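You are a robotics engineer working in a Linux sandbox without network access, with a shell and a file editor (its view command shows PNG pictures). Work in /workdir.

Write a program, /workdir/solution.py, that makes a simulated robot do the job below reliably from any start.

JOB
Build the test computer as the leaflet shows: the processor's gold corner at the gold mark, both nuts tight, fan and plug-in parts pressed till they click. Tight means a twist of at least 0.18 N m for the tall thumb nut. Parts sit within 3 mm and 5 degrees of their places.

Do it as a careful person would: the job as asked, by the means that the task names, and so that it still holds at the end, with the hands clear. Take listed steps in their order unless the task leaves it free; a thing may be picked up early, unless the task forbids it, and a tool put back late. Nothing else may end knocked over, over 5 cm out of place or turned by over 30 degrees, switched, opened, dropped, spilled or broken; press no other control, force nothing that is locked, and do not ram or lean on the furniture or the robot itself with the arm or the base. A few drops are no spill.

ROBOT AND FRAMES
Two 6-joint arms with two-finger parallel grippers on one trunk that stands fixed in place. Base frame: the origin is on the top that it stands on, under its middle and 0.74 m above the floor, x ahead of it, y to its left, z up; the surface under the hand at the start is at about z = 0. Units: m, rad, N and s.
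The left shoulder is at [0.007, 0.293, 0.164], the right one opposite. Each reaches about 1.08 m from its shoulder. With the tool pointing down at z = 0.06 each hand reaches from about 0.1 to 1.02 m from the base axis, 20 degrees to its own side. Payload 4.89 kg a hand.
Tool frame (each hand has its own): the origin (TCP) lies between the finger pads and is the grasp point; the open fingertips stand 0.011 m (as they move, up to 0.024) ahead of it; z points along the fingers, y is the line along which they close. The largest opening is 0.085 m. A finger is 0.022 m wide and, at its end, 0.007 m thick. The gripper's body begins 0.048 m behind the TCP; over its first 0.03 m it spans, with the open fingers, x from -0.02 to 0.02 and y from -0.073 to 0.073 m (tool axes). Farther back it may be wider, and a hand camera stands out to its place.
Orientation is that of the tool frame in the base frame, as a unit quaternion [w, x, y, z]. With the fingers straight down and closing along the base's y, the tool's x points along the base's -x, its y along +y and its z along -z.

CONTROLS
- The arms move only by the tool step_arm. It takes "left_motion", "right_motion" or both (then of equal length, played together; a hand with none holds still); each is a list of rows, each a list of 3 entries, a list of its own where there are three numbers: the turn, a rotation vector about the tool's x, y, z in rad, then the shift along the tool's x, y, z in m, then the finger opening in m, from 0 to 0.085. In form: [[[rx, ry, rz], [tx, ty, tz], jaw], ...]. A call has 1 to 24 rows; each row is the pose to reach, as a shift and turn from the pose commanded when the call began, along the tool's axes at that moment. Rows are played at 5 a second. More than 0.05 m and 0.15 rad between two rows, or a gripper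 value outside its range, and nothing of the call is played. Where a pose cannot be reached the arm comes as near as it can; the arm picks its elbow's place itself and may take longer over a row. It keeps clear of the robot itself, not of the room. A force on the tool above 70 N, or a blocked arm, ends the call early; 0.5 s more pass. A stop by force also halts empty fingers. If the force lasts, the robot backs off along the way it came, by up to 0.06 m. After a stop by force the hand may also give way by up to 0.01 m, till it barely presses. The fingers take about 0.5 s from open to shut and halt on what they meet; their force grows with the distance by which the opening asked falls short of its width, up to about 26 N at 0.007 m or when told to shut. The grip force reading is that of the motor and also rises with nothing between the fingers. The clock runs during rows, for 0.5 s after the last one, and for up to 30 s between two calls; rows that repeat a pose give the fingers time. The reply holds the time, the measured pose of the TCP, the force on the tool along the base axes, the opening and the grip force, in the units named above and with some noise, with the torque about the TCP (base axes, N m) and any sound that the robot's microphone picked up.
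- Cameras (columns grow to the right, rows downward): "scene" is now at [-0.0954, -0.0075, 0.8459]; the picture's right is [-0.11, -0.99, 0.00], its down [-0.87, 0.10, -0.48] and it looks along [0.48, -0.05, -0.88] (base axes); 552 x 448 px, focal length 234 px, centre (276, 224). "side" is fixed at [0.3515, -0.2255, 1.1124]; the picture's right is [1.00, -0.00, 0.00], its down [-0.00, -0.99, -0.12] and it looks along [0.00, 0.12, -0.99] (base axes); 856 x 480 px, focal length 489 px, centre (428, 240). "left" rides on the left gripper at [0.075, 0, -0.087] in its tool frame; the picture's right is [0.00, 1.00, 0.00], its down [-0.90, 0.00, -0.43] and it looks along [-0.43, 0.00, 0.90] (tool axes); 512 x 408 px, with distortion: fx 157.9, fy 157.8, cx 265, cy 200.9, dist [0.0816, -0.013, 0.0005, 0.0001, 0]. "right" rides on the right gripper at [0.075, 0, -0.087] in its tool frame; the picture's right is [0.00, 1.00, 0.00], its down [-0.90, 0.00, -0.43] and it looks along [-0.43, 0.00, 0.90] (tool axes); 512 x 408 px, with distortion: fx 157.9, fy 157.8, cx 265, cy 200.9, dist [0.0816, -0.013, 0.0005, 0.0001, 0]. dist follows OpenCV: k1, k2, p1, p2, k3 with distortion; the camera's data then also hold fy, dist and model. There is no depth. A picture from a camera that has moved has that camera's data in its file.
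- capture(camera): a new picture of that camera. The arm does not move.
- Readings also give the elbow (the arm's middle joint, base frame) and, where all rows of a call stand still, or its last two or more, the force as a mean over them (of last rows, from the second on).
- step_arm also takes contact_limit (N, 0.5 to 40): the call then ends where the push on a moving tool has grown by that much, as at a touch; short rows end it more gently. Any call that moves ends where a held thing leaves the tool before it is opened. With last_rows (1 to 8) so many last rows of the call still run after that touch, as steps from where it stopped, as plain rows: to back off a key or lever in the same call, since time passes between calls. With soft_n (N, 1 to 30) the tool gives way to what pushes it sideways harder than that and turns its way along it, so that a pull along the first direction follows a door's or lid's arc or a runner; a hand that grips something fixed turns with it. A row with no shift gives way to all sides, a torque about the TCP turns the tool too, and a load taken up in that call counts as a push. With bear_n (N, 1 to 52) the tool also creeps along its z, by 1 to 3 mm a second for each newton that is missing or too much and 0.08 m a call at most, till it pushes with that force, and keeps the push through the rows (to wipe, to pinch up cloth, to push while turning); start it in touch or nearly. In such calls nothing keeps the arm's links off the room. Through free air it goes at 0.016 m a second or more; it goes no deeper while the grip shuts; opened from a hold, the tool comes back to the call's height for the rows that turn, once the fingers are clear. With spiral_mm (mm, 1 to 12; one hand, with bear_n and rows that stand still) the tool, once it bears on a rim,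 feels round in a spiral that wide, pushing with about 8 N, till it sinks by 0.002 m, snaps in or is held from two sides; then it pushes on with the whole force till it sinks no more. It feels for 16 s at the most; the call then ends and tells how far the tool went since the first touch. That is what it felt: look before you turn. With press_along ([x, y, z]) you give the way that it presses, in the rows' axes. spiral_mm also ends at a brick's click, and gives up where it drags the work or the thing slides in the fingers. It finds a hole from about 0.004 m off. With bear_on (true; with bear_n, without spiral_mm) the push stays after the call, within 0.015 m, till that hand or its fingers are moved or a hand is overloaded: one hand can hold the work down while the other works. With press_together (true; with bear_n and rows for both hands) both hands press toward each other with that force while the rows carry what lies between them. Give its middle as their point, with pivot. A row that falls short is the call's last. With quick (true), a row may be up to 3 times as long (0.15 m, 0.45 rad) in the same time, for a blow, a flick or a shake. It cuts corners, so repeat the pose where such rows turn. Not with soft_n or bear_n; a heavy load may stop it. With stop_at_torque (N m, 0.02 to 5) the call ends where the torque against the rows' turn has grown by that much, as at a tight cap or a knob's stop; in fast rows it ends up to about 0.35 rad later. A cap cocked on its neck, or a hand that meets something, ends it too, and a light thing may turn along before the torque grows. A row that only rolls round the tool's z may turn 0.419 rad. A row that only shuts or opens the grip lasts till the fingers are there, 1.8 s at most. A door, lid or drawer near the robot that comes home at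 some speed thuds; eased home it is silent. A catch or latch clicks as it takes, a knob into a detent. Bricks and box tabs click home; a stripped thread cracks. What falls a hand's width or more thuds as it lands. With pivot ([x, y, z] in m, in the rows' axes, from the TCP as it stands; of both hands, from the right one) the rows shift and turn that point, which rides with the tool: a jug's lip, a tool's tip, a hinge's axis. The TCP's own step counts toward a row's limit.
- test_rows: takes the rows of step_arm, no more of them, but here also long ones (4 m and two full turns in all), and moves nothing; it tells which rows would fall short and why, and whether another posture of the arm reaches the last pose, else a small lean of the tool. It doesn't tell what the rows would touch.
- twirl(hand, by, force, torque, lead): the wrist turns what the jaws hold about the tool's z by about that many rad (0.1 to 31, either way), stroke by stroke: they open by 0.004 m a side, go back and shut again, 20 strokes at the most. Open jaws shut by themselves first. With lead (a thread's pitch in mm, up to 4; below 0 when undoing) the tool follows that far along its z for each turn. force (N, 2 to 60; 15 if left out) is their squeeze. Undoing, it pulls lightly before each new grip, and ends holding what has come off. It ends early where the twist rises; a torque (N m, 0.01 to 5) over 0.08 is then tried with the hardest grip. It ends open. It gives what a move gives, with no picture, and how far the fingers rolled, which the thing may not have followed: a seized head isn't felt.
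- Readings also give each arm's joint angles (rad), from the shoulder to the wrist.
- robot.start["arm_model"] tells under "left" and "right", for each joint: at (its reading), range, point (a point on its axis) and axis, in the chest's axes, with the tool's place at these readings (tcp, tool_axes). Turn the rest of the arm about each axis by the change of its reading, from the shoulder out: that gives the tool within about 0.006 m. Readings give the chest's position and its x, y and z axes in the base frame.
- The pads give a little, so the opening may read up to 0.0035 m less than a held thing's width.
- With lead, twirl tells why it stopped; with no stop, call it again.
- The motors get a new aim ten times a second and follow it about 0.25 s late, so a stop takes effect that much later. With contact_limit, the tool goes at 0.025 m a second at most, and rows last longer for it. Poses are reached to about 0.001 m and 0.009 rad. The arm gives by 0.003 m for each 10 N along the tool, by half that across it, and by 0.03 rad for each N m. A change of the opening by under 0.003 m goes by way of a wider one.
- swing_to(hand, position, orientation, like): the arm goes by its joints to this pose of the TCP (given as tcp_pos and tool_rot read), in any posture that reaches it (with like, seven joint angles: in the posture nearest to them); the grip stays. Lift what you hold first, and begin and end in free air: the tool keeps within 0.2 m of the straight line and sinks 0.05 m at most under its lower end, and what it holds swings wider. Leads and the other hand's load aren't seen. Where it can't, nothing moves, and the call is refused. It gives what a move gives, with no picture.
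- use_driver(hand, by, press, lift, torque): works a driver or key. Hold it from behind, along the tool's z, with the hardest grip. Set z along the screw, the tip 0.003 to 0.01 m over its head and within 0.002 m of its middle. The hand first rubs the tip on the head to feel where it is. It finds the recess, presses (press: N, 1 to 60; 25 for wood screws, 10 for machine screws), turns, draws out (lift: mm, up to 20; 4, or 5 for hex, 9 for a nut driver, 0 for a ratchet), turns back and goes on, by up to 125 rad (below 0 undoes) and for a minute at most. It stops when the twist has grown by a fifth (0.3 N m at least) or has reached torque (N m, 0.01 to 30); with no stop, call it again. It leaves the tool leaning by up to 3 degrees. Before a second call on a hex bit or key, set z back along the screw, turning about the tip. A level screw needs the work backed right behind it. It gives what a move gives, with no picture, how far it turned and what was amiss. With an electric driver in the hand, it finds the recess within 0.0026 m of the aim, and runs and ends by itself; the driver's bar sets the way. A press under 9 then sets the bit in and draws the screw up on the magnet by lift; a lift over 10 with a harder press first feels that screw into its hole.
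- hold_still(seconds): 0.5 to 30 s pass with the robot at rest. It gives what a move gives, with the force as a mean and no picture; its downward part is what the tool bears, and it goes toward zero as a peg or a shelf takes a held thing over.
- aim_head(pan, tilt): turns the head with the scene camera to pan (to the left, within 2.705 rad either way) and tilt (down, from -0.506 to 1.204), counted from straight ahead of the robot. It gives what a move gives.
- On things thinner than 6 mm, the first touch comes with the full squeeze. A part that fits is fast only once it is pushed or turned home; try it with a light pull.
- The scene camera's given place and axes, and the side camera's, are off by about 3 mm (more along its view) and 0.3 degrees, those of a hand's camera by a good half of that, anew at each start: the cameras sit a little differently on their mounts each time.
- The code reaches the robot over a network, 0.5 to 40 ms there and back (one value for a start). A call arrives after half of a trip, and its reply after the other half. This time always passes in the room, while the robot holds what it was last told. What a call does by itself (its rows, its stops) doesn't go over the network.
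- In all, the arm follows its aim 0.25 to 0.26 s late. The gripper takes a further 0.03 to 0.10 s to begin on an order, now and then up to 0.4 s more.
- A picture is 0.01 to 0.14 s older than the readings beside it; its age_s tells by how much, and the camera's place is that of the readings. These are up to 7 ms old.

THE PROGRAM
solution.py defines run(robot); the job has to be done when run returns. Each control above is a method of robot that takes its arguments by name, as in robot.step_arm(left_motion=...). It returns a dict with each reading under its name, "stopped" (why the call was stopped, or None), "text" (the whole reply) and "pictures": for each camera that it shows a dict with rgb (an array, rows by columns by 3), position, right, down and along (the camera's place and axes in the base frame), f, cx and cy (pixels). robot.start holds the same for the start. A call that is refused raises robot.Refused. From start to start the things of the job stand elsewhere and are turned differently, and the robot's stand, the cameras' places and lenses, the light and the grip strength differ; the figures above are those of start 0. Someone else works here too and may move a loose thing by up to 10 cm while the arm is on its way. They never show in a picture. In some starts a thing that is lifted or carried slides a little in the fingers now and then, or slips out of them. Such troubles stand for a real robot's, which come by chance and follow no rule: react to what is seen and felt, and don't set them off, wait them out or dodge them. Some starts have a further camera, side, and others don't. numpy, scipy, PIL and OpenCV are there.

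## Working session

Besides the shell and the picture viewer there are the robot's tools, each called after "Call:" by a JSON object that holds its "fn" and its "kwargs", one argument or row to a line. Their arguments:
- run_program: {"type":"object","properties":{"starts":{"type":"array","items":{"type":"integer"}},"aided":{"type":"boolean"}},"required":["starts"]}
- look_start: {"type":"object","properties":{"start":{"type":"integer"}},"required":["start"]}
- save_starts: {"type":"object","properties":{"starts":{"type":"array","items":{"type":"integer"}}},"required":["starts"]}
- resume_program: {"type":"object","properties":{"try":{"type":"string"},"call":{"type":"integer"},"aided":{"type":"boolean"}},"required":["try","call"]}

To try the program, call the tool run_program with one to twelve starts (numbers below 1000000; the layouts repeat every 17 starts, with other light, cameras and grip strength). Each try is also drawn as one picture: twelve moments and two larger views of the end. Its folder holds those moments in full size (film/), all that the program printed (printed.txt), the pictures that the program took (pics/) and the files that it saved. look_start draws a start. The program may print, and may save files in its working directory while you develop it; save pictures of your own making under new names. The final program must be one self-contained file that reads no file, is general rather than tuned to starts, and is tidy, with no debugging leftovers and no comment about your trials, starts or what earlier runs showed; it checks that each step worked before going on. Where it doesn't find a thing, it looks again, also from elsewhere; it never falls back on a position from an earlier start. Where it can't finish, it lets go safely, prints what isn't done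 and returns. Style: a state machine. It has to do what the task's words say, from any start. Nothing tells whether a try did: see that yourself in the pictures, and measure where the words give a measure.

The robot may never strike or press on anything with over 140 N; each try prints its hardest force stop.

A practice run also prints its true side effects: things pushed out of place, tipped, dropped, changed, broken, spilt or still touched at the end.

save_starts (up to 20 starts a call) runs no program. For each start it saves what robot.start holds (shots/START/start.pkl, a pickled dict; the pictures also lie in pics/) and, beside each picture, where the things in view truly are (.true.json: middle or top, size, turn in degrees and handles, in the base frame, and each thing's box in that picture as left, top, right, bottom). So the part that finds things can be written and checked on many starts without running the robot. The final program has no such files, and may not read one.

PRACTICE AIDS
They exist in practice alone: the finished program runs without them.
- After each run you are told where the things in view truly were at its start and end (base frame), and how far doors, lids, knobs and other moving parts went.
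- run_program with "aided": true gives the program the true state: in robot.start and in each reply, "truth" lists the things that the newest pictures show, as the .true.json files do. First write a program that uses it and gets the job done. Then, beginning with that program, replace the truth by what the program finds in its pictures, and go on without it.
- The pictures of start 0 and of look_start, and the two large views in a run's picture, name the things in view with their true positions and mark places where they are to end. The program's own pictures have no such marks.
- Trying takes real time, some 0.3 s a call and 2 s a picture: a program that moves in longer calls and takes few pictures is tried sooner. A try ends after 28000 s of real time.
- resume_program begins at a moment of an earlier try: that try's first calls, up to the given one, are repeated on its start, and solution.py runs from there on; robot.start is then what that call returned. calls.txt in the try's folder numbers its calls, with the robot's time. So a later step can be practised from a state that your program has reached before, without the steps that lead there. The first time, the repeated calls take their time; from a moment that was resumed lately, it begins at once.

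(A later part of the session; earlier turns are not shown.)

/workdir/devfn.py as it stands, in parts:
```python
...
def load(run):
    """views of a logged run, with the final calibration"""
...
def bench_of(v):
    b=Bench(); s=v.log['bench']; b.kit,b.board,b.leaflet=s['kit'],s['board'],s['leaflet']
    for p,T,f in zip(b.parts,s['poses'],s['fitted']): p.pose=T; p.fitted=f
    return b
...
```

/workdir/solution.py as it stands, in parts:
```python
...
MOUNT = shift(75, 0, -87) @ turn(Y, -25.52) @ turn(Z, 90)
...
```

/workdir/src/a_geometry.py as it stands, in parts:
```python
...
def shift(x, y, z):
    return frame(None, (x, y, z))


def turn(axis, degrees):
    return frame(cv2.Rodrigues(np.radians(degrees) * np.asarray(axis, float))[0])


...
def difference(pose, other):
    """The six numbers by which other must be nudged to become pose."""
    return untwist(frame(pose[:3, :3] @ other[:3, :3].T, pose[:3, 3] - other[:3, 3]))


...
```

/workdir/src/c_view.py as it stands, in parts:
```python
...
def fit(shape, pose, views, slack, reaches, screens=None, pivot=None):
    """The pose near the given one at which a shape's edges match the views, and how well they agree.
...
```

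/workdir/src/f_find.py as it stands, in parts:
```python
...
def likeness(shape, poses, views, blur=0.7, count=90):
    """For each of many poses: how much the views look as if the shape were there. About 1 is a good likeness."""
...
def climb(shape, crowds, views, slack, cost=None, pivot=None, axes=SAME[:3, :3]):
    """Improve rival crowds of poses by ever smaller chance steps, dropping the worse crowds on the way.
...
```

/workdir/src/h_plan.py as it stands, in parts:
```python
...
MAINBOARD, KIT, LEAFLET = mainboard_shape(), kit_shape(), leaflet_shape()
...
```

```bash
cd /workdir && cat dev.py devfn.py xp_truth.py xp_log.py xp2.py q2.py q6.py t_find.py fake.py t_plan.py
```

```text
import glob,pickle,json,time,sys
exec(''.join(open(f).read() for f in sorted(glob.glob('/workdir/src/[a-z]_*.py'))))
from tools import grid,gam,save,truth
np.set_printoptions(precision=2,suppress=True,linewidth=170)
class Fake: pass
def rig_of(s):
    r=Fake(); r.start=pickle.load(open(f'/workdir/shots/{s%17}/start.pkl','rb')); return Rig(r)
exec(open('/workdir/devfn.py').read())
exec(open('/workdir/xp_truth.py').read())

def zoom(v,P,half,size,things=(),g=.7,screens=None,boxes=None):
    P=np.array(P,float); d=unit(P-v.eye); dist=norm(P-v.eye); up=v.pose[:3,1]
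    r=unit(np.cross(up,d)); dn=np.cross(d,r)
    t=(np.arange(size)+.5)/size*2*half-half; U,V=np.meshgrid(t,t)
    im=gam(np.clip(v.sample(v.rgb,v.project(P+U[...,None]*r+V[...,None]*dn),cv2.INTER_CUBIC),0,255),g).copy()
    def put(Q,col):
        Q=Q-v.eye; s=dist/np.maximum(Q@d,1e-3)
        for a,b in zip((Q@r*s+half)/(2*half)*size,(Q@dn*s+half)/(2*half)*size):
            if 0<=a<size and 0<=b<size: im[int(b),int(a)]=col
    for sh,T in things:
        e=sh.edges_from(carry(inverse(T),v.eye)); e=e[v.sees(carry(T,e[:,:3]),screens)]
        for k in (-.3,-.15,0,.15,.3): put(carry(T,e[:,:3]+k*e[:,3:6]),(255,0,255))
    if boxes is not None: put(wire(boxes),(255,255,0))
    return im
def label(im,t):
    cv2.putText(im,t,(3,14),0,.45,(0,0,0),3); cv2.putText(im,t,(3,14),0,.45,(255,255,0),1); return im
def wire(B,n=40):
    out=[]
    for T,h in zip(B.poses,B.halves):
        for k in range(3):
            for a,b in itertools.product((-1,1),repeat=2):
                p=np.zeros((n,3)); p[:,k]=np.linspace(-1,1,n); p[:,k-1]=a; p[:,k-2]=b; out.append(carry(T,p*h))
    return np.vstack(out)
def fitdims(views,make,x0,T,slack=2.,reaches=(2,1.5,1.2,1.2),screens=None):
    x=np.array(x0,float); slack=np.broadcast_to(slack,x.shape)
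    for reach in reaches:
        sh=make(*x); D=[]
        for k in range(len(x)):
            for h in (1e-3,-1e-3):
                s2=make(*(x+h*np.eye(len(x))[k]))
                if s2.edges.shape==sh.edges.shape: break
            D.append((s2.edges[:,:3]-sh.edges[:,:3])/h)
        D=np.array(D); idx={tuple(p):i for i,p in enumerate(sh.edges[:,:3])}
        J=[];E=[];W=[]
        for n_,v in enumerate(views):
            Tv=T[n_] if isinstance(T,list) else T
            pts,found,nrm,ln,cl,off=match_edges(v,sh,Tv,reach,screens)
            if not len(pts): continue
            ii=[idx[tuple(p)] for p in pts]; p0=v.project(carry(Tv,pts))
            J.append(np.array([((v.project(carry(Tv,pts+.01*d[ii]))-p0)*nrm).sum(1)/.01 for d in D]).T); E.append(-off); W.append(ln*cl)
        J,E,W=np.vstack(J),np.concatenate(E),np.concatenate(W); dx=0*x
        for wd in (reach,.5*reach,.35*reach,.3*reach):
            w=W/(1+((E+J@dx)/wd)**2)**2; N=J.T@(J*w[:,None])+np.diag(1/slack**2); dx=-np.linalg.solve(N,J.T@(E*w)+(x-x0)/slack**2)
        x=x+dx
    return x,float(np.round(np.median(abs(E+J@dx)),2))
def posed(sh,T):
    s=Shape(); s.boxes=sh.boxes.at(T); e=sh.edges.copy(); e[:,:3]=carry(T,e[:,:3])
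    for k in (3,6,9): e[:,k:k+3]=e[:,k:k+3]@T[:3,:3].T
    s.edges=e; return s
def fitboth(views,make,x0,T0,slack=1.5,reaches=(3,2.5,2,1.5,1.2,1.2),ps=(3,3,3,5,5,5),screens=None):
    n=len(x0); x,e=fitdims(views,lambda *x: posed(make(*x[:n]),nudged(T0,x[n:])),list(x0)+[0]*6,SAME,np.r_[np.broadcast_to(slack,n),ps],reaches,screens)
    return x[:n],nudged(T0,x[n:]),e
def load(run):
    """views of a logged run, with the final calibration"""
    d=pickle.load(open(glob.glob(f'/workdir/runs/{run}/log.pkl')[0],'rb')); r=Fake(); r.start=d['start']; rig=Rig(r); V=[]
    for l in d['log']:
        for h in rig.hands:
            s=l['hands'][h.side]; h.tool=h.aim=s['tool']; h.opening=s['opening']; h.joints=s['joints']; h.mount=d['mounts'][h.side]
        h=getattr(rig,l['side']); v=View(l['picture'],h,l['tool'],h.other.arm.links(h.other.joints)+h.arm.links(h.joints)[:4]); v.tag=l['tag']; v.log=l; V.append(v)
    for v in V:
        if v.tag=='first': v.hand.white=v.grey()
    return V,rig,d
def bench_of(v):
    b=Bench(); s=v.log['bench']; b.kit,b.board,b.leaflet=s['kit'],s['board'],s['leaflet']
    for p,T,f in zip(b.parts,s['poses'],s['fitted']): p.pose=T; p.fitted=f
    return b
PAL=np.array([(0,200,0),(255,0,0),(0,0,255),(0,255,255),(255,128,0),(255,255,0),(255,150,200),(90,110,160),(200,200,200),(0,0,0)],np.float32)
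def feat(v,blur=.9):
    g=v.grain(blur); hsv=np.dstack([(np.angle(g)%(2*np.pi))/2/np.pi*180,np.full(g.shape,255),abs(g)*255]).astype(np.uint8)
    return np.hstack([v.rgb.astype(np.uint8),(v.colours.astype(np.float32)@PAL).astype(np.uint8),cv2.cvtColor(hsv,cv2.COLOR_HSV2RGB)])
def bestview(W,P,k=0): return sorted([v for v in W if v.sees(np.array([P]))[0]] or W,key=lambda v:norm(v.eye-P))[k]


def truth_pose(part,t):
    """rough pose from a truth entry (tilt direction unknown)"""
    D=part.design; c=np.array(t['centre'])*1e3; R=turn(Z,t['yaw']+90)
    if t['tilt']>40:
        if D is CARD: R=turn(Z,t['yaw']+90)@D.rests[0]
        elif t['tilt']>150: R=R@UPTURNED
        else: R=R@turn(Y,90)
    return shift(*c)@R@shift(*-D.middle)
def from_truth(bench,T,only=None):
    keys={'processor':'processor','copper':'copper','cooler':'cooler','nut':'nut','fan':'fan','network':'card','buzzer':'buzzer','battery':'battery','disk':'disk'}
    if only is None:
        cu=[t for t in T if 'copper' in t['name']][0]['centre']; bench.kit=bench.board=shift(cu[0]*1e3+65,cu[1]*1e3-260,0)
        lf=[t for t in T if 'leaf' in t['name']][0]; bench.leaflet=shift(lf['centre'][0]*1e3,lf['centre'][1]*1e3,0)@turn(Z,lf['yaw']+90)@shift(-96.5,0,0)
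    nuts=[t for t in T if 'nut' in t['name']]
    for p in bench.parts if only is None else [only]:
        if p.holder is not None: p.pose=bench.kit@p.holder; continue
        c=[t for t in T if keys[p.name.split()[0]] in t['name']]
        if p.design is NUT and only is None: c=[nuts.pop(0)]
        if c: p.pose=truth_pose(p,min(c,key=lambda t:0 if p.pose is None else norm(np.array(t['centre'])*1e3-p.middle)))

import pickle,time,traceback
cv2.setNumThreads(1)
np.set_printoptions(precision=1,suppress=True,linewidth=200)
LOG=[]; TAG=['']; TRUTH=[None]
STD=('time_s','_tcp_pos','_tool_rot','_force','_torque','_opening','_joint','_elbow','joints allow','chest ','head pan','mean force')
_call=Rig.call
def call(self,control,**a):
    r=_call(self,control,**a); self.last=r
    h=self.left if ('left_motion' in a or a.get('hand')=='left') else self.right
    extra=[l for l in r['text'].split('\n') if not any(k in l.split(':')[0] for k in STD)]
    self.n=getattr(self,'n',0)+1
    if extra or self.loud: print('  #%d'%self.n,control,'t',r['time_s'],h.tool[:3,3],'F',h.force,'T',h.torque.round(2).tolist(),'open %.1f'%h.opening,extra or '',{k:r[k] for k in r if 'sound' in k or 'hear' in k} or '')
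    return r
Rig.call=call; Rig.loud=False
_View=View.__init__
def _vinit(self,picture,hand,tool,arms):
    _View(self,picture,hand,tool,arms); rig=hand.rig; rig.n=getattr(rig,'n',0)+1
    cell=getattr(rig,'cell',None)
    LOG.append(dict(tag=TAG[0],n=rig.n,side=hand.side,picture={k:v for k,v in picture.items() if k!='truth'},tool=tool,hands={h.side:dict(tool=h.tool,opening=h.opening,joints=h.joints,mount=h.mount,part=h.part and h.part.name,carried=h.carried) for h in rig.hands},
      truth=getattr(rig,'truth',None),bench=cell and dict(kit=cell.bench.kit,board=cell.bench.board,leaflet=cell.bench.leaflet,poses=[p.pose for p in cell.bench.parts],fitted=[p.fitted for p in cell.bench.parts])))
View.__init__=_vinit
class Spy:
    def __init__(self,robot): self.r=robot
    def __getattr__(self,k): return getattr(self.r,k)
    def capture(self,**a):
        r=self.r.capture(**a); self.rig.truth=r.get('truth'); return r
_Cell=Cell.__init__
def _cinit(self,robot):
    spy=Spy(robot); _Cell(self,spy); spy.rig=self.rig; self.rig.cell=self
Cell.__init__=_cinit
def dump(cell): pickle.dump(dict(log=LOG,start={k:v for k,v in cell.rig.robot.start.items() if k!='pictures'},mounts={h.side:h.mount for h in cell.hands},board=cell.bench.board),open('log.pkl','wb'))

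def first_looks(cell):
    TAG[0]='first'
    for h in sorted(cell.hands,key=lambda h:-abs(h.aim[1,3])):
        h.move(raised(h.aim,max(0,300-h.aim[2,3]))); h.move(shift(300,190*h.sign,300)@DOWN)
    return [h.look() for h in cell.hands]
def prepare(cell,T):
    first_looks(cell); b=cell.bench; from_truth(b,T); cal=[]
    for h in cell.hands:
        cell.park(h.other); TAG[0]='board'; cal+=cell.look_from(h,cell.board_poses(h)); TAG[0]='survey'; cell.look_from(h,cell.overview_poses(h))
    a=cell.calibrate(cal); print('cal %.2f'%a,untwist(inverse(b.kit)@b.board).round(2).tolist(),[untwist(inverse(MOUNT)@h.mount).round(2).tolist() for h in cell.hands])
def inspect(cell,p,hand=None):
    for k in range(3):
        for h in [hand] if hand else sorted(cell.hands,key=lambda h:-h.sign*p.middle[1]):
            P=viewpoints(h,cell.bench,p.middle,p.boxes.bounds()[1][:,2].max())
            if P: break
        else: raise Trouble('no viewpoint')
        cell.park(h.other); TAG[0]=p.name; V=cell.look_from(h,P); old=p.middle; from_truth(cell.bench,cell.rig.truth,p)
        if norm(old-p.middle)<6: return V
        print(p.name,'moved',old,p.middle)
def multifit(cell,p,V):
    D=p.design; scr=cell.bench.things(p).near(p.middle,120); C=frame(None,p.middle); R=[]
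    yaws=(0,90,180,270) if D in (BUZZER,CARD) else (0,)
    tilts=[SAME]+([turn([np.cos(a),np.sin(a),0],13) for a in np.arange(0,6.2,.8)] if D is FAN else [])
    for y in yaws:
        for t in tilts: R.append(fit(D.shape,C@t@turn(Z,y)@inverse(C)@p.pose,V,(4,4,4,8,8,8),(5,4,3,2,1.5,1.2),scr))
    T,a=max(R,key=lambda r:r[1]); print(p.name,'fit %.2f'%a,difference(T,p.pose)); p.pose=T
def show(cell,h,p):
    """views of the held part from the other camera"""
    o=h.other; G=shift(370,0,230)@DOWN
    for k,(yaw,tilt) in enumerate(((0,0),(90,0),(-90,0),(0,60))):
        try:
            T=shift(370,20*h.sign,230)@turn(X,-tilt*h.sign)@turn(Z,yaw*h.sign)@DOWN; cell.go(h,T)
            if k==0: cell.go(o,shift(370+65,-110*h.sign,235)@turn(X,55*h.sign)@DOWN)
            TAG[0]='show '+p.name; o.look()
        except Trouble as e: print(e)
    cell.park(o)
def inhand(cell,h,tag):
    TAG[0]=tag+' '+h.part.name; v=h.look(); T,a=fit(h.part.design.shape,v.tool@h.carried,[v],(2,.3,2,1,3,1),(3,2,1.5,1.2),None,v.tool@shift(0,0,tip_depth(h.opening)-4))
    print('  inhand',tag,'%.2f'%a,difference(inverse(v.tool)@T,h.carried)); return v,inverse(v.tool)@T
def take(cell,p,w):
    h=w.hand; cell.park(h.other); cell.go(h,w.tool@shift(0,0,-45),w.opening); TAG[0]='pre '+p.name; v=h.look()
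    T,a=fit(p.design.shape,p.pose,[v],(1,1,.3,1,1,1),(3,2,1.5,1.2),cell.bench.things(p).near(p.middle,120)); print('  pre %.2f'%a,difference(T,p.pose))
    if h.move(w.tool@shift(0,0,-4),8,contact_limit=8): raise Trouble('blocked')
    h.settle(w.tool); h.set_jaw(0); print('  gripped',h.side,'%.1f/%.1f'%(h.opening,w.grip.width),h.force,difference(h.tool,w.tool))
    if abs(h.opening-w.grip.width)>4 : raise Trouble('missed')
    h.part=p; h.carried=inverse(w.grip.pose); p.pose=None; h.move(raised(h.aim,40),6); inhand(cell,h,'lift')
def handover(cell,p,pick,put,M):
    g,t=pick.hand,put.hand; cell.go(g,M@pick.grip.pose); G=g.tool@g.carried@put.grip.pose
    cell.go(t,G@shift(0,0,-60),min(WIDE,put.grip.width+10)); TAG[0]='meet '+p.name; V=[t.look(),g.look()]
    T,a=fit(p.design.shape,g.tool@g.carried,V,(2,2,2,4,4,4),(3,2,1.5,1.2)); print('  meet %.2f'%a,difference(T,g.tool@g.carried)); G=T@put.grip.pose
    s=t.move(G@shift(0,0,-4),8,contact_limit=8); t.settle(G); print('  met',s,difference(t.tool,G),t.force,g.force); t.set_jaw(0); print('  shut',t.opening,t.force,g.force)
    t.part=p; t.carried=inverse(put.grip.pose); g.part=None; g.set_jaw(pick.grip.width+8); g.move(g.aim@shift(0,0,-60),15); TAG[0]='met '+p.name; g.look(); cell.park(g)
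def probe(h,G,fr,lim):
    out=[]; z=fr
    while z>-25:
        h.move(raised(G,z),wait=2); out.append('%.0f/%.1f/%.0f'%(z,h.tool[2,3]-G[2,3],h.force[2])+(str(h.force[:2].round().tolist()) if max(abs(h.force[:2]))>2.5 else ''))
        if h.force[2]>lim or 'click' in h.rig.last['text']: break
        z-=1 if h.force[2]<8 else 2
    print('  probe',' '.join(out))
def put_in(cell,p,w):
    h=w.hand; D=p.design; b=cell.bench; cell.go(h,raised(w.tool,D.lead+25)); v,C=inhand(cell,h,'hover')
    T,a=fit(MAINBOARD,b.board,[v],FLAT,(2,1.5,1.2),h.gripper()[-len(D.shape.boxes):].at(v.tool)+total(q.boxes for q in b.parts if q.fitted)); print('  board %.2f'%a,difference(T,b.board))
    G=T@inverse(b.board)@w.pose@inverse(h.carried if D is BUZZER else C); b.board=T
    h.move(raised(G,D.lead+6),6); h.settle(raised(G,D.lead+2))
    s=h.move(raised(G,-1),2,contact_limit=4); print('  guarded',s,difference(h.tool,G),h.force)
    probe(h,G,h.tool[2,3]-G[2,3],8 if D in (PROCESSOR,COPPER_BLOCK,COOLER,NUT) else 42)
    rest=raised(G,h.tool[2,3]-G[2,3]); h.move(rest,1,wait=2); print('  relaxed',difference(h.tool,G),h.force)
    if D is NUT: screw(cell,h,G)
    elif D not in (PROCESSOR,COPPER_BLOCK,COOLER):
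        h.move(raised(rest,2),1,wait=2); print('  pull',difference(h.tool,G),h.force); h.move(rest,1)
    h.set_jaw(w.grip.width+6 if D is not NUT else 34); h.part=None; p.pose=w.pose; p.fitted=True; h.move(raised(h.aim,45),10); TAG[0]='done '+p.name; v=h.look()
    T,a=fit(D.shape,p.pose,[v],(1,1,2,1,1,1),(3,2,1.5,1.2),b.things(p).near(p.middle,120)); print('  done %.2f'%a,difference(T,p.pose),[(t['centre'],t['yaw'],t['tilt']) for t in cell.rig.truth if norm(np.array(t['centre'])*1e3-p.middle)<9])
def screw(cell,h,G):
    s=h.arm.axes[5]@h.arm.tool[:3,2]; t0=h.rig.last['time_s']
    def roll(a,**k):
        n=int(np.ceil(abs(a)/.41)); A=h.aim; return h.play([A@turn(Z,np.degrees(a*i/n)) for i in range(1,n+1)],**k)
    for k in range(5):
        h.set_jaw(34); roll((-2.9*s-h.joints[5])*s); h.set_jaw(0); st=roll(5.8,stop_at_torque=.15); print('  stroke',st,h.force,h.torque.round(2).tolist(),difference(h.tool,G)[:3]); h.aim=h.aim; h.move(raised(h.aim,-.92))
        if st: break
    print('  t',h.rig.last['time_s']-t0)
    for k in range(3):
        r=h.rig.call('twirl',hand=h.side,by=12,force=15,torque=0.25,lead=1.0); h.aim=h.tool; h.jaw=min(85,h.opening)
        if r['stopped']: break
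def run(robot):
    cell=Cell(robot); b=cell.bench
    import os; s=int(os.getcwd().split('start')[-1])
    T=pickle.load(open('/workdir/truths.pkl','rb'))[s%17]
    try:
        prepare(cell,T)
        for p in b.parts:
            try:
                if s!=0:
                    if p.holder is None: inspect(cell,p)
                    continue
                V=inspect(cell,p); multifit(cell,p,V); r,c=plan_direct(cell.hands,b,p)
                if not r: r,c=plan_handover(reaches(cell.hands,p.design,p.design.grips,[p.pose],b.things(p),150),b,p)
                take(cell,p,r[0])
                if p.name in('memory module 1','network card','cooler','fan','battery','disk drive','buzzer','processor'): show(cell,r[0].hand,p)
                if len(r)>2: handover(cell,p,*r)
                put_in(cell,p,r[1])
            except Trouble as e:
                print(p.name,'TROUBLE',e)
                for h in cell.hands:
                    if h.part: raise
    finally: dump(cell)
from dev import *
M={}
for s in (0,2,5,6,7,10,11,13,14,15):
    V,rig,d=load(f'006_start{s}'); c=Fake(); c.hands=rig.hands; c.bench=bench_of(V[3]); out=[]
    for tags in (('board','survey'),('board','survey','first')):
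        for h in rig.hands: h.mount=MOUNT
        c.bench.board=c.bench.kit@shift(1,-1,0); t=time.time()
        W=[v for v in V if v.tag in tags]
        a=Cell.calibrate(c,W); print(s,len(W),'%.2f'%a,untwist(inverse(c.bench.kit)@c.bench.board),*[untwist(inverse(MOUNT)@h.mount) for h in c.hands],'%.1f'%(time.time()-t))
    f=f'runs/006_start{s}/log.pkl'; d['mounts']={h.side:h.mount for h in rig.hands}; d['board']=c.bench.board; pickle.dump(d,open(f,'wb'))
from dev import *
S=(0,2,5,6,7,10,11,13,14,15); out={}
for s in S:
    V,rig,d=load(f'006_start{s}'); line=[]
    for name in ('network card','cooler','nut 1','nut 2','buzzer','fan','battery'):
        W=[v for v in V if v.tag==name][-2:]; b=bench_of(W[0]); p=[p for p in b.parts if p.name==name][0]; things=b.fixed()+total(q.boxes for q in b.parts if q.holder is not None and not q.fitted)
        R=search(p.design,W,things,grid_of(p.middle,20,20)); a,T=R[0]
        T2,g=fit(p.design.shape,T,W,(2,2,2,5,5,5),(2,1.5,1.2,1.2),things.near(p.middle,120)); out[s,name]=T2
        tr=min(W[-1].log['truth'],key=lambda t:norm(np.array(t['centre'])*1e3-p.middle))
        line.append('%s %.2f/%.2f %.0f t%.0f/%d'%(name[:4],a,g,norm(carry(T2,p.design.middle)-np.array(tr['centre'])*1e3),np.degrees(np.arccos(T2[2,2])),tr['tilt']))
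    print(s,' | '.join(line))
pickle.dump(out,open('close.pkl','wb'))
from dev import *
import sys
starts=[int(a) for a in sys.argv[1:]] or (0,2,5,6,7,10,11,13,14,15)
out={}; G=grid_of((0,0),290,500); G=G[(abs(G[:,0])>90)|(abs(G[:,1])>130)]
for s in starts:
    V,rig,d=load(f'006_start{s}'); b=bench_of(V[3]); W=[v for v in V if v.tag in('survey','board')]; N={p.name:p for p in b.parts}
    things=b.fixed()+total(rod(h.arm.points[0]*(1,1,0),h.arm.points[0],85) for h in rig.hands)+total(q.boxes for q in b.parts if q.holder is not None)
    got=[]; line=[]; t=time.time()
    for name in ('fan','battery','network card','cooler','nut 1','nut 2','buzzer'):
        p=N[name]; true=[q.middle for q in b.parts if q.design is p.design]
        g=carry(b.kit,G)
        for B in got: g=g[B.distances(g+(0,0,B.poses[0,2,3])).min(1)>3]
        R=search(p.design,W,things+total(got),g); R=[r for r in R if not any(B.distances(middles_of(p.design.shape,r[1])[None]).min()<3 for B in got)]
        D=[min(norm(carry(T,p.design.middle)-m) for m in true) for a,T in R]; got.append(p.design.shape.boxes.at(R[0][1]))
        line.append('%s %.2f(%.0f)/%.2f'%(name[:4],R[0][0],D[0],max([a for (a,_),e in zip(R,D) if e>25],default=0)))
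    print(s,'%.0fs'%(time.time()-t),' '.join(line))
"""kinematic dry run"""
from dev import *
import os
class Robot:
    def __init__(s,n):
        s.start=pickle.load(open(f'/workdir/shots/{n%17}/start.pkl','rb')); s.r={k:v for k,v in s.start.items() if k!='pictures'}; s.g=Rig(s); s.T=truth(n%17); s.r['text']=''
    def step_arm(s,**a):
        for h in s.g.hands:
            rows=a.get(h.side+'_motion')
            if not rows: continue
            assert len(rows)<=24; A=h.aim; prev=A
            for r,t,j in rows:
                P=A@twist(np.r_[np.array(t)*1e3,np.degrees(r)]); d,an=apart(P,prev); assert d<=50 and (an<=8.59 or d<.01 and an<24),(d,an); prev=P
                q=h.arm.solve(P,h.joints)
                if q is None: print('IK?')
                else: h.joints=q
            h.aim=P; x,y,z,w=Rotation.from_matrix(P[:3,:3]).as_quat(); s.r[h.side+'_tcp_pos']=P[:3,3]/1e3; s.r[h.side+'_tool_rot']=[w,x,y,z]; s.r[h.side+'_opening']=j or s.width/1e3
            s.r[h.side+'_joint angles']=np.insert(h.joints,2,0); s.r['time_s']+=.5+.2*len(rows)
        return dict(s.r)
    def twirl(s,**a): return dict(s.r,stopped='x')
    def capture(s,camera):
        h=getattr(s.g,camera); P=h.aim@MOUNT; p=dict(s.start['pictures'][camera]); p['rgb']=p['rgb']*0+100; p['position']=P[:3,3]/1e3; p['right'],p['down'],p['along']=P[:3,:3].T
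        return dict(pictures={camera:p},truth=s.T)
if __name__=='__main__':
    exec(open('xp_log.py').read()+open('xp2.py').read().replace('h=w.hand; cell.park','h=w.hand; cell.rig.robot.r.width=w.grip.width; cell.park').replace('def probe(h,G,fr,lim):','def probe(h,G,fr,lim):\n    return'))
    for n in map(int,sys.argv[1:]):
        os.makedirs(f'/tmp/f/start{n}',exist_ok=True); os.chdir(f'/tmp/f/start{n}'); r=Robot(n); t=time.time(); LOG.clear(); run(r); print(n,'sim',r.r['time_s'],'pics',len(LOG),'cpu',time.time()-t)
from dev import *
def desc(w): 
    g=w.grip; return '%s w%.0f o%.0f c%.1f+%.1f tip%s z%s y%s'%(w.hand.side[0],g.width,w.opening,g.cost,w.cost,carry(g.pose,[0,0,tip_depth(g.width)]).round(0),g.pose[:3,2].round(1),g.pose[:3,1].round(1))
for s in map(int,sys.argv[1:]):
    rig=rig_of(s); b=Bench(); from_truth(b,truth(s))
    for p in b.parts:
        t=time.time(); r,c=plan_direct(rig.hands,b,p); out='%d %s n%d: '%(s,p.name,len(p.design.grips))
        if r: out+='direct %.1f %s | put o%.0f'%(c,desc(r[0]),r[1].opening)
        if not r or c>14:
            picks=reaches(rig.hands,p.design,p.design.grips,[p.pose],b.things(p),150); r,c=plan_handover(picks,b,p)
            out+='\n     hand %d picks %.1f '%(len(picks),c)+(desc(r[0])+' -> '+desc(r[1])+str(untwist(r[2]).round()) if r else '')
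        v=[viewpoints(h,b,p.middle,p.middle[2]+p.design.size[2]/2) is not None for h in rig.hands]
        print(out,v,'%.1fs'%(time.time()-t)); p.pose=b.board@p.seat
```

```bash
cd /workdir && ls runs; ls runs/006_start0 | head; cat shots/0/pics/*scene*.true.json | head -c 6000; cat tools.py
```

```text
002_start0
003_start0
004_start0
005_start0
005_start1
005_start2
005_start3
005_start4
005_start5
006_start0
006_start10
006_start11
006_start13
006_start14
006_start15
006_start2
006_start5
006_start6
006_start7
calls.txt
film
film.png
log.pkl
pics
printed.txt
solution.py
{"time_s": 0.0, "things": [{"name": "salvaged processor", "centre": [0.265, 0.105, 0.02], "size": [0.038, 0.038, 0.005], "yaw": -90.0, "tilt": 0, "foot_top_z": [0.018, 0.023], "box": [230, 242, 240, 252]}, {"name": "copper block", "centre": [0.265, 0.175, 0.022], "size": [0.038, 0.038, 0.008], "yaw": -90.0, "tilt": 0, "foot_top_z": [0.018, 0.026], "box": [211, 244, 222, 254]}, {"name": "finned cooler", "centre": [0.176, -0.074, 0.019], "size": [0.114, 0.05, 0.037], "yaw": -108.0, "tilt": 0, "foot_top_z": [0.0, 0.037], "box": [269, 256, 300, 274]}, {"name": "backup battery", "centre": [0.356, -0.438, 0.019], "size": [0.085, 0.018, 0.021], "yaw": -13.0, "tilt": 0, "foot_top_z": [0.008, 0.029], "box": [363, 203, 370, 223]}, {"name": "tall thumb nut", "centre": [0.386, 0.081, 0.027], "size": [0.026, 0.026, 0.038], "yaw": -56.0, "tilt": 0, "foot_top_z": [0.008, 0.046], "box": [236, 213, 243, 222]}, {"name": "tall thumb nut", "centre": [0.467, 0.146, 0.027], "size": [0.026, 0.026, 0.038], "yaw": 148.0, "tilt": 0, "foot_top_z": [0.008, 0.046], "box": [219, 198, 226, 207]}, {"name": "cooling fan", "centre": [0.367, 0.185, 0.021], "size": [0.05, 0.05, 0.015], "yaw": -54.0, "tilt": 13, "foot_top_z": [0.008, 0.034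], "box": [205, 218, 223, 234]}, {"name": "memory module", "centre": [0.315, -0.314, 0.025], "size": [0.006, 0.133, 0.034], "yaw": -90.0, "tilt": 2, "foot_top_z": [0.008, 0.042], "box": [335, 208, 345, 239]}, {"name": "memory module", "centre": [0.315, -0.274, 0.025], "size": [0.006, 0.133, 0.034], "yaw": -90.0, "tilt": 2, "foot_top_z": [0.008, 0.042], "box": [326, 209, 335, 240]}, {"name": "memory module", "centre": [0.315, -0.354, 0.025], "size": [0.006, 0.133, 0.034], "yaw": -90.0, "tilt": 2, "foot_top_z": [0.008, 0.042], "box": [345, 207, 356, 238]}, {"name": "memory module", "centre": [0.315, -0.394, 0.025], "size": [0.006, 0.133, 0.034], "yaw": -90.0, "tilt": 2, "foot_top_z": [0.008, 0.042], "box": [354, 206, 365, 234]}, {"name": "network card", "centre": [0.573, -0.411, 0.006], "size": [0.08, 0.017, 0.053], "yaw": 25.0, "tilt": 90, "foot_top_z": [-0.007, 0.019], "box": [337, 167, 356, 181]}, {"name": "buzzer", "centre": [0.182, 0.061, 0.008], "size": [0.017, 0.017, 0.023], "yaw": 117.0, "tilt": 91, "foot_top_z": [0.0, 0.017]}, {"name": "disk drive", "centre": [0.45, 0.24, 0.058], "size": [0.012, 0.07, 0.1], "yaw": -90.0, "tilt": 0, "foot_top_z": [0.008, 0.108], "box": [193, 190, 202, 216]}, {"name": "leaflet", "centre": [0.65, -0.057, 0.133], "size": [0.42, 0.193, 0.265], "yaw": -91.0, "tilt": 0, "foot_top_z": [0.0, 0.265], "box": [209, 108, 319, 189]}, {"name": "computer kitting board", "centre": [0.375, -0.085, 0.016], "size": [0.76, 0.3, 0.032], "yaw": -90.0, "tilt": 0, "foot_top_z": [0.0, 0.032], "box": [185, 182, 373, 264]}]}import cv2,numpy as np,json,pickle,glob
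def loadpic(base):
    c=json.load(open(base+'.json'))
    for k in ('position','right','down','along','dist'):
        if k in c: c[k]=np.array(c[k],float)
    c['rgb']=cv2.imread(base+'.png')[:,:,::-1].copy()
    return c
def project(c,P):
    P=np.asarray(P,float)-c['position']
    z=P@c['along']; x=P@c['right']/z; y=P@c['down']/z
    if 'dist' in c:
        k1,k2,p1,p2,k3=c['dist']; r2=x*x+y*y
        g=1+k1*r2+k2*r2*r2+k3*r2**3
        x,y=x*g+2*p1*x*y+p2*(r2+2*x*x), y*g+p1*(r2+2*y*y)+2*p2*x*y
    return np.stack([c['f']*x+c['cx'],c.get('fy',c['f'])*y+c['cy']],-1)
def ortho(c,x0,x1,y0,y1,z,res):
    xs=np.arange(x1,x0,-res); ys=np.arange(y1,y0,-res)
    X,Y=np.meshgrid(xs,ys,indexing='ij')
    uv=project(c,np.stack([X,Y,np.full_like(X,z)],-1)).astype(np.float32)
    return cv2.remap(c['rgb'],uv[...,0],uv[...,1],cv2.INTER_CUBIC)
def truth(s):
    th={}
    for c in ['side','scene','left','right']:
        try: d=json.load(open(f'shots/{s}/pics/000_{c}.true.json'))
        except: continue
        for t in d['things']: th[(t['name'],tuple(t['centre']))]=t
    return list(th.values())
def save(n,rgb): cv2.imwrite(n,np.ascontiguousarray(rgb[:,:,::-1]))
def crop(c,P,half,size,up=None):
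    """virtual pinhole view toward P, spanning +-half metres at P's distance"""
    P=np.array(P,float); d=P-c['position']; dist=np.linalg.norm(d); d/=dist
    up=-np.array(c['down'])*-1 if up is None else np.array(up,float)
    r=np.cross(d,up); r/=np.linalg.norm(r); dn=np.cross(d,r)
    g=np.linspace(-half,half,size); U,V=np.meshgrid(g,g)
    uv=project(c,P+U[...,None]*r+V[...,None]*dn).astype(np.float32)
    return cv2.remap(c['rgb'],uv[...,0],uv[...,1],cv2.INTER_CUBIC)
def grid(ims,n):
    ims=list(ims)
    while len(ims)%n: ims.append(ims[0]*0)
    return np.vstack([np.hstack(ims[i:i+n]) for i in range(0,len(ims),n)])
def gam(im,g=0.7): return (255*(im/255.)**g).astype(np.uint8)
from scipy.spatial.transform import Rotation as Rot
a_=np.radians(25.52); NOM=np.array([[0,1,0],[-np.cos(a_),0,-np.sin(a_)],[-np.sin(a_),0,np.cos(a_)]]).T
def RR(c): return np.array([c['right'],c['down'],c['along']]).T
def fixcam(c,tcp,x):
    c=dict(c); R=RR(c); R=Rot.from_rotvec(np.radians([0,.085,-.05])).as_matrix()@R
    c['position']=tcp+R@NOM.T@[.075,0,-.087]+R@x[:3]; R=R@Rot.from_rotvec(x[3:]).as_matrix()
    c['right'],c['down'],c['along']=R.T; return c
CAL0=np.r_[np.array([1.66,1.56,.1])*1e-3,np.radians([-.06,.035,.05])]
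def plane(c,O,A,B,ra,rb,res):
    """picture of plane O+a*A+b*B (mm), a to the right, b up"""
    a=np.arange(ra[0],ra[1],res)+res/2; b=np.arange(rb[1],rb[0],-res)-res/2
    U,V=np.meshgrid(a,b); P=(np.array(O,float)+U[...,None]*np.array(A,float)+V[...,None]*np.array(B,float))*1e-3
    uv=project(c,P).astype(np.float32); im=cv2.remap(c['rgb'],uv[...,0],uv[...,1],cv2.INTER_CUBIC).astype(np.float32)
    bad=(uv[...,0]<1)|(uv[...,0]>510)|(uv[...,1]<1)|(uv[...,1]>406)|((P-c['position'])@c['along']<0.02)
    return im,bad,uv
def ticks(im,ra,rb,res,step=10,sa=1):
    im=np.ascontiguousarray(np.clip(im,0,255).astype(np.uint8))
    for a in range(int(np.ceil(ra[0]/step))*step,int(ra[1]),step):
        u=int((a-ra[0])/res)
        for b in range(int(np.ceil(rb[0]/step))*step,int(rb[1]),step):
            v=int((rb[1]-b)/res); cv2.circle(im,(u,v),1,(255,0,255),-1)
        cv2.putText(im,str(a*sa),(u-10,12),0,.4,(255,255,0),1)
    for b in range(int(np.ceil(rb[0]/step))*step,int(rb[1]),step): cv2.putText(im,str(b),(0,int((rb[1]-b)/res)+4),0,.4,(255,255,0),1)
    return im
def fused(C,O,A,B,ra,rb,res):
    S=[]
    for c in C:
        im,bad,uv=plane(c,O,A,B,ra,rb,res); bad|=uv[...,1]>218; im[bad]=np.nan; S.append(im.astype(np.float16))
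    S=np.sort(np.array(S),0); n=(~np.isnan(S[...,0])).sum(0); i=np.maximum(n-1,0)//2
    return np.nan_to_num(np.take_along_axis(S,i[None,...,None],0)[0].astype(np.float32))
```

View /workdir/start0/pics/000_scene.png

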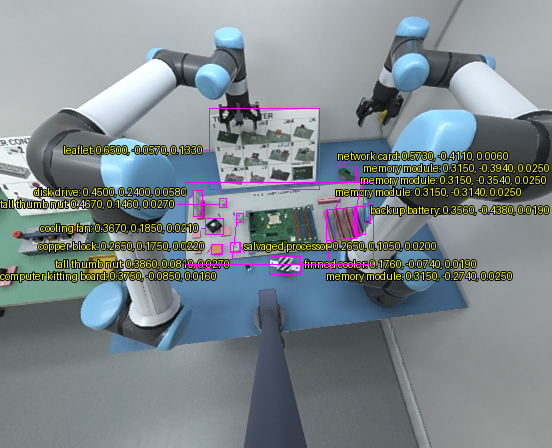

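```bash
cd /workdir && export OMP_NUM_THREADS=1 OPENBLAS_NUM_THREADS=1 && cat > r1.py <<'EOF'
from dev import *
for s in (0,2,5,6,7,10,11,13,14,15):
    V,rig,d=load(f'006_start{s}'); b=bench_of(V[3]); 
    for h in rig.hands: h.mount=MOUNT
    W=[v for v in V if v.tag=='first']; t=time.time()
    P=np.array([shift(x,y,0)@turn(Z,a) for x in range(150,460,8) for y in range(-200,201,8) for a in (-8,0,8)])
    sc=likeness(MAINBOARD,P,W,2.2,200); o=np.argsort(-sc)
    R=climb(MAINBOARD,[P[o[:100]]],W,(5,5,0,0,0,3)); T=R[0][1]
    T2,a=fit(MAINBOARD,T,W,(5,5,.01,.01,.01,2),(3,2,1.5,1.2))
    print(s,'%.2f'%sc[o[0]],difference(P[o[0]],b.kit)[[0,1,5]],'%.2f'%R[0][0],difference(T,b.kit)[[0,1,5]],'%.2f'%a,difference(T2,b.kit)[[0,1,5]],'%.1fs'%(time.time()-t))
    for v in [v for v in V if v.tag=='board']:
        T3,a=fit(MAINBOARD,T2,[v],(3,3,3,.3,.3,.5),(6,4,2.5,1.5,1.2))
        R=climb(MAINBOARD,[T2[None]],[v],(3,3,2,.1,.1,.4)); T4,a4=fit(MAINBOARD,R[0][1],[v],(3,3,3,.3,.3,.5),(2,1.5,1.2))
        print('    ',v.hand.side,'%.2f'%a,difference(T3,b.kit),'| %.2f %.2f'%(R[0][0],a4),difference(T4,b.kit))
EOF
python3 r1.py
```

```text
0 0.96 [-4. -3.  0.] 0.73 [-2.12 -1.86  0.02] 0.71 [-2.2  -1.98  0.13] 4.8s
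     left 0.85 [ 1.44 -2.07 -0.7  -0.14 -0.    0.1 ] | 0.86 0.85 [ 1.44 -2.07 -0.7  -0.14  0.01  0.09]
     left 0.86 [-1.45 -1.78 -0.74 -0.05  0.02  0.09] | 1.03 0.86 [-1.45 -1.78 -0.74 -0.05  0.02  0.1 ]
     left 0.80 [-1.42  1.43 -0.65  0.02  0.07 -0.02] | 0.88 0.80 [-1.42  1.43 -0.65  0.01  0.08 -0.02]
     right 0.78 [-1.28  1.83 -2.38  0.2   0.21 -0.11] | 0.78 0.78 [-1.29  1.83 -2.39  0.17  0.22 -0.11]
     right 0.83 [-2.1  -1.42 -2.06 -0.24  0.15 -0.07] | 1.01 0.83 [-2.1  -1.42 -2.06 -0.24  0.15 -0.07]
     right 0.79 [ 1.39 -2.29 -2.48 -0.19 -0.02 -0.11] | 0.96 0.80 [ 1.39 -2.29 -2.48 -0.19 -0.01 -0.11]
2 0.85 [ 0. -3.  0.] 0.56 [ 0.02 -0.96  0.54] 0.61 [ 0.31 -1.92  0.78] 1.7s
     left 0.82 [ 1.01 -0.39  0.79  0.02 -0.1   0.17] | 0.86 0.82 [ 1.01 -0.39  0.8   0.03 -0.09  0.16]
     left 0.84 [-0.14 -1.18  0.69 -0.13 -0.13  0.2 ] | 1.05 0.84 [-0.14 -1.18  0.69 -0.13 -0.14  0.2 ]
     left 0.74 [-1.11  0.01  0.43 -0.15  0.17  0.2 ] | 0.84 0.74 [-1.11  0.01  0.44 -0.14  0.16  0.19]
     right 0.78 [-0.58  1.74 -0.68  0.19  0.12 -0.12] | 0.83 0.78 [-0.58  1.75 -0.66  0.21  0.11 -0.12]
     right 0.82 [-1.68 -0.2  -0.51 -0.11  0.02 -0.09] | 1.01 0.82 [-1.67 -0.2  -0.51 -0.11  0.01 -0.09]
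     right 0.80 [ 0.42 -1.62 -0.66 -0.1   0.01 -0.12] | 0.97 0.80 [ 0.42 -1.62 -0.66 -0.11  0.   -0.12]
5 0.86 [ 0. -5.  0.] 0.66 [ 1.99 -1.1  -0.24] 0.69 [ 1.63 -2.34 -0.19] 1.3s
     left 0.59 [ 2.37 -0.69  0.45  0.3  -0.23 -0.16] | 1.01 0.83 [ 2.27  1.29 -0.52 -0.08 -0.14 -0.15]
     left 0.84 [ 1.91 -1.79 -0.39 -0.18 -0.26 -0.24] | 1.08 0.84 [ 1.91 -1.79 -0.39 -0.18 -0.26 -0.24]
     left 0.77 [-1.72 -1.57 -0.66  0.1   0.2  -0.13] | 0.80 0.77 [-1.72 -1.57 -0.65  0.12  0.19 -0.13]
     right 0.62 [-1.23 -2.66 -0.41  0.25  0.44 -0.45] | 0.70 0.64 [ 0.17  0.86  3.72  0.38 -0.02 -0.45]
     right 0.81 [ 1.16 -0.77  1.44 -0.16 -0.25 -0.11] | 1.08 0.81 [ 1.17 -0.77  1.44 -0.15 -0.26 -0.11]
     right 0.79 [ 1.02  0.94  1.45  0.08 -0.03 -0.1 ] | 1.02 0.79 [ 1.02  0.94  1.45  0.08 -0.04 -0.1 ]
6 0.88 [-4.  5.  0.] 0.73 [-1.26  2.2   0.03] 0.57 [-0.65  2.18  0.2 ] 1.4s
     left 0.72 [ 1.03  1.65 -2.3  -0.09  0.06  0.06] | 0.99 0.72 [ 1.03  1.65 -2.31 -0.1   0.08  0.06]
     left 0.53 [-2.16 -0.31 -1.58  0.66  0.12 -0.19] | 1.00 0.73 [ 2.05 -0.83 -3.26  0.    0.03 -0.06]
     left 0.54 [-0.05  0.18 -1.74 -0.42 -0.11 -0.09] | 0.79 0.62 [-0.38 -1.72 -3.47  0.17 -0.14 -0.26]
     right 0.73 [ 2.58  0.65  0.11  0.14  0.02 -0.05] | 0.74 0.73 [ 2.58  0.65  0.11  0.14  0.02 -0.05]
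     right 0.80 [-0.18  2.6  -0.28 -0.14 -0.08  0.02] | 1.06 0.80 [-0.18  2.6  -0.28 -0.14 -0.08  0.02]
     right 0.78 [-2.07 -0.22  0.12  0.03  0.05 -0.1 ] | 0.95 0.78 [-2.07 -0.23  0.1   0.02  0.03 -0.09]
7 0.79 [-4.  5.  0.] 0.63 [-1.86  2.76  0.25] 0.66 [-0.78  1.66  1.27] 1.3s
     left 0.83 [ 0.89  0.88 -1.04 -0.06  0.01  0.11] | 0.99 0.83 [ 0.9   0.89 -1.03 -0.05  0.    0.1 ]
     left 0.72 [ 0.55 -0.08  0.31  0.42 -0.7   0.55] | 1.04 0.84 [ 1.12 -0.59 -0.97  0.   -0.05  0.15]
     left 0.61 [-0.73  0.66  0.81  0.71 -0.71  0.69] | 0.81 0.75 [-0.62 -0.74 -1.35  0.15  0.03  0.07]
     right 0.84 [ 2.07  3.87  0.93  0.14 -0.05  0.07] | 0.73 0.71 [ 2.73  5.52  2.75  0.02 -0.37  0.25]
     right 0.73 [-2.3   1.67  0.69 -0.12 -0.85  0.53] | 1.03 0.86 [-3.15  1.83  1.07 -0.01 -0.07  0.05]
     right 0.50 [-1.71 -2.9  -3.02  0.97 -0.02  1.14] | 0.90 0.85 [-2.14 -4.28  0.71 -0.12  0.06  0.03]
10 0.79 [0. 1. 0.] 0.53 [ 0.19 -2.19 -0.04] 0.68 [-0.49 -2.73  0.24] 1.4s
     left 0.83 [ 1.8   0.44  2.83 -0.14  0.04 -0.13] | 0.91 0.83 [ 1.81  0.44  2.84 -0.13  0.04 -0.13]
     left 0.85 [ 0.51 -1.58  2.51  0.01 -0.11  0.04] | 1.01 0.85 [ 0.51 -1.58  2.51  0.01 -0.11  0.04]
     left 0.63 [-2.2  -2.5   1.05  0.29  0.18 -0.29] | 0.90 0.77 [-1.55 -0.76  2.62 -0.04 -0.08 -0.07]
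     right 0.59 [-1.39 -0.64 -1.55  0.63  0.33 -0.22] | 0.77 0.74 [-0.66  1.21  0.26  0.29 -0.1   0.02]
     right 0.80 [-0.72 -1.34 -0.26  0.05 -0.13  0.04] | 1.04 0.79 [-0.72 -1.34 -0.26  0.05 -0.14  0.04]
     right 0.76 [ 1.   -0.82  0.23  0.13  0.14  0.01] | 0.97 0.76 [ 1.   -0.82  0.22  0.12  0.14  0.01]
11 0.83 [-2.  1.  0.] 0.54 [ 0.82 -0.44  0.01] 0.73 [ 0.77 -0.32 -0.01] 1.1s
     left 0.81 [-0.67 -0.46  1.    0.02 -0.08  0.12] | 1.04 0.81 [-0.67 -0.46  1.01  0.03 -0.09  0.12]
     left 0.71 [ 0.09  0.86  0.96  0.02  0.26 -0.21] | 1.07 0.83 [-0.47  0.89  0.85 -0.09 -0.21  0.11]
     left 0.75 [ 0.65  0.55  0.89 -0.15  0.07  0.14] | 0.77 0.75 [ 0.65  0.55  0.9  -0.15  0.08  0.14]
     right 0.80 [ 0.16 -1.17  2.56  0.16 -0.05  0.  ] | 0.75 0.79 [ 0.16 -1.17  2.57  0.17 -0.05  0.  ]
     right 0.82 [ 1.41 -0.31  2.67  0.01 -0.03  0.01] | 1.10 0.82 [ 1.41 -0.31  2.67  0.01 -0.03  0.01]
     right 0.79 [ 0.43  1.34  2.54 -0.08  0.02 -0.01] | 1.06 0.79 [ 0.43  1.34  2.55 -0.08  0.04 -0.01]
13 0.92 [-4. -3.  0.] 0.75 [-1.53 -1.75 -0.25] 0.71 [ 0.   -2.28  0.14] 1.0s
     left 0.59 [ 0.57 -1.91  0.08 -0.15 -0.1   0.03] | 0.99 0.84 [ 0.59  0.32  0.21 -0.01 -0.07  0.  ]
     left 0.85 [ 0.49 -0.43  0.37 -0.12 -0.1   0.03] | 1.10 0.85 [ 0.49 -0.43  0.37 -0.12 -0.09  0.03]
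     left 0.78 [-0.42 -0.17  0.31 -0.03  0.02 -0.03] | 0.88 0.77 [-0.41 -0.17  0.31 -0.03  0.02 -0.03]
     right 0.83 [-1.32  0.83 -2.17  0.15  0.13  0.13] | 0.75 0.67 [-1.94  2.6   0.11  0.3   0.34  0.06]
     right 0.86 [-1.02 -1.42 -2.29 -0.15 -0.03  0.11] | 1.08 0.86 [-1.02 -1.42 -2.29 -0.15 -0.03  0.11]
     right 0.61 [ 1.44 -3.22 -1.2   0.39 -0.11  0.05] | 1.01 0.83 [ 1.31 -1.3  -2.23 -0.06 -0.07  0.09]
14 0.94 [ 0. -5.  0.] 0.65 [-0.26 -2.88 -0.78] 0.60 [-0.67 -2.63 -0.39] 1.3s
     left 0.75 [ 1.93 -2.19  0.35  0.15  0.08 -0.01] | 0.99 0.75 [ 1.94 -2.19  0.35  0.15  0.11 -0.01]
     left 0.77 [-1.41 -2.45 -0.37 -0.07 -0.18  0.03] | 1.04 0.77 [-1.4  -2.45 -0.37 -0.07 -0.18  0.03]
     left 0.54 [-2.81 -0.16 -1.74  0.39  0.14 -0.24] | 0.81 0.67 [-2.23  1.6  -0.08 -0.32 -0.05 -0.02]
     right 0.54 [-0.94 -1.4  -1.03 -0.51 -0.17 -0.16] | 0.74 0.69 [-2.13  0.42  1.69 -0.04 -0.16  0.03]
     right 0.76 [-0.43 -2.18  1.42 -0.03 -0.22  0.05] | 1.09 0.76 [-0.42 -2.18  1.42 -0.03 -0.23  0.05]
     right 0.74 [ 2.39 -0.6   1.8   0.15 -0.05  0.02] | 1.08 0.74 [ 2.39 -0.6   1.8   0.16 -0.05  0.02]
15 0.78 [-4.  1.  0.] 0.61 [ 0.26 -2.18 -0.06] 0.67 [ 0.24 -1.92 -0.06] 1.6s
     left 0.80 [-0.32  0.5  -0.05 -0.11  0.02 -0.12] | 0.96 0.80 [-0.32  0.51 -0.03 -0.09  0.03 -0.12]
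     left 0.84 [ 0.29  0.47 -0.07 -0.06  0.03 -0.03] | 1.04 0.84 [ 0.29  0.47 -0.07 -0.06  0.03 -0.03]
     left 0.75 [ 0.45 -0.23 -0.23  0.04  0.03 -0.11] | 0.84 0.75 [ 0.45 -0.23 -0.24  0.03  0.04 -0.11]
     right 0.83 [-1.31 -1.13 -2.32  0.01  0.08 -0.12] | 0.79 0.82 [-1.32 -1.13 -2.32  0.01  0.1  -0.12]
     right 0.86 [ 0.74 -1.66 -2.1  -0.11 -0.06 -0.13] | 1.05 0.86 [ 0.74 -1.66 -2.11 -0.11 -0.07 -0.13]
     right 0.63 [ 1.69 -1.36 -1.05  0.45  0.02 -0.17] | 0.90 0.84 [ 1.53  0.55 -2.06 -0.02  0.03 -0.14]
```

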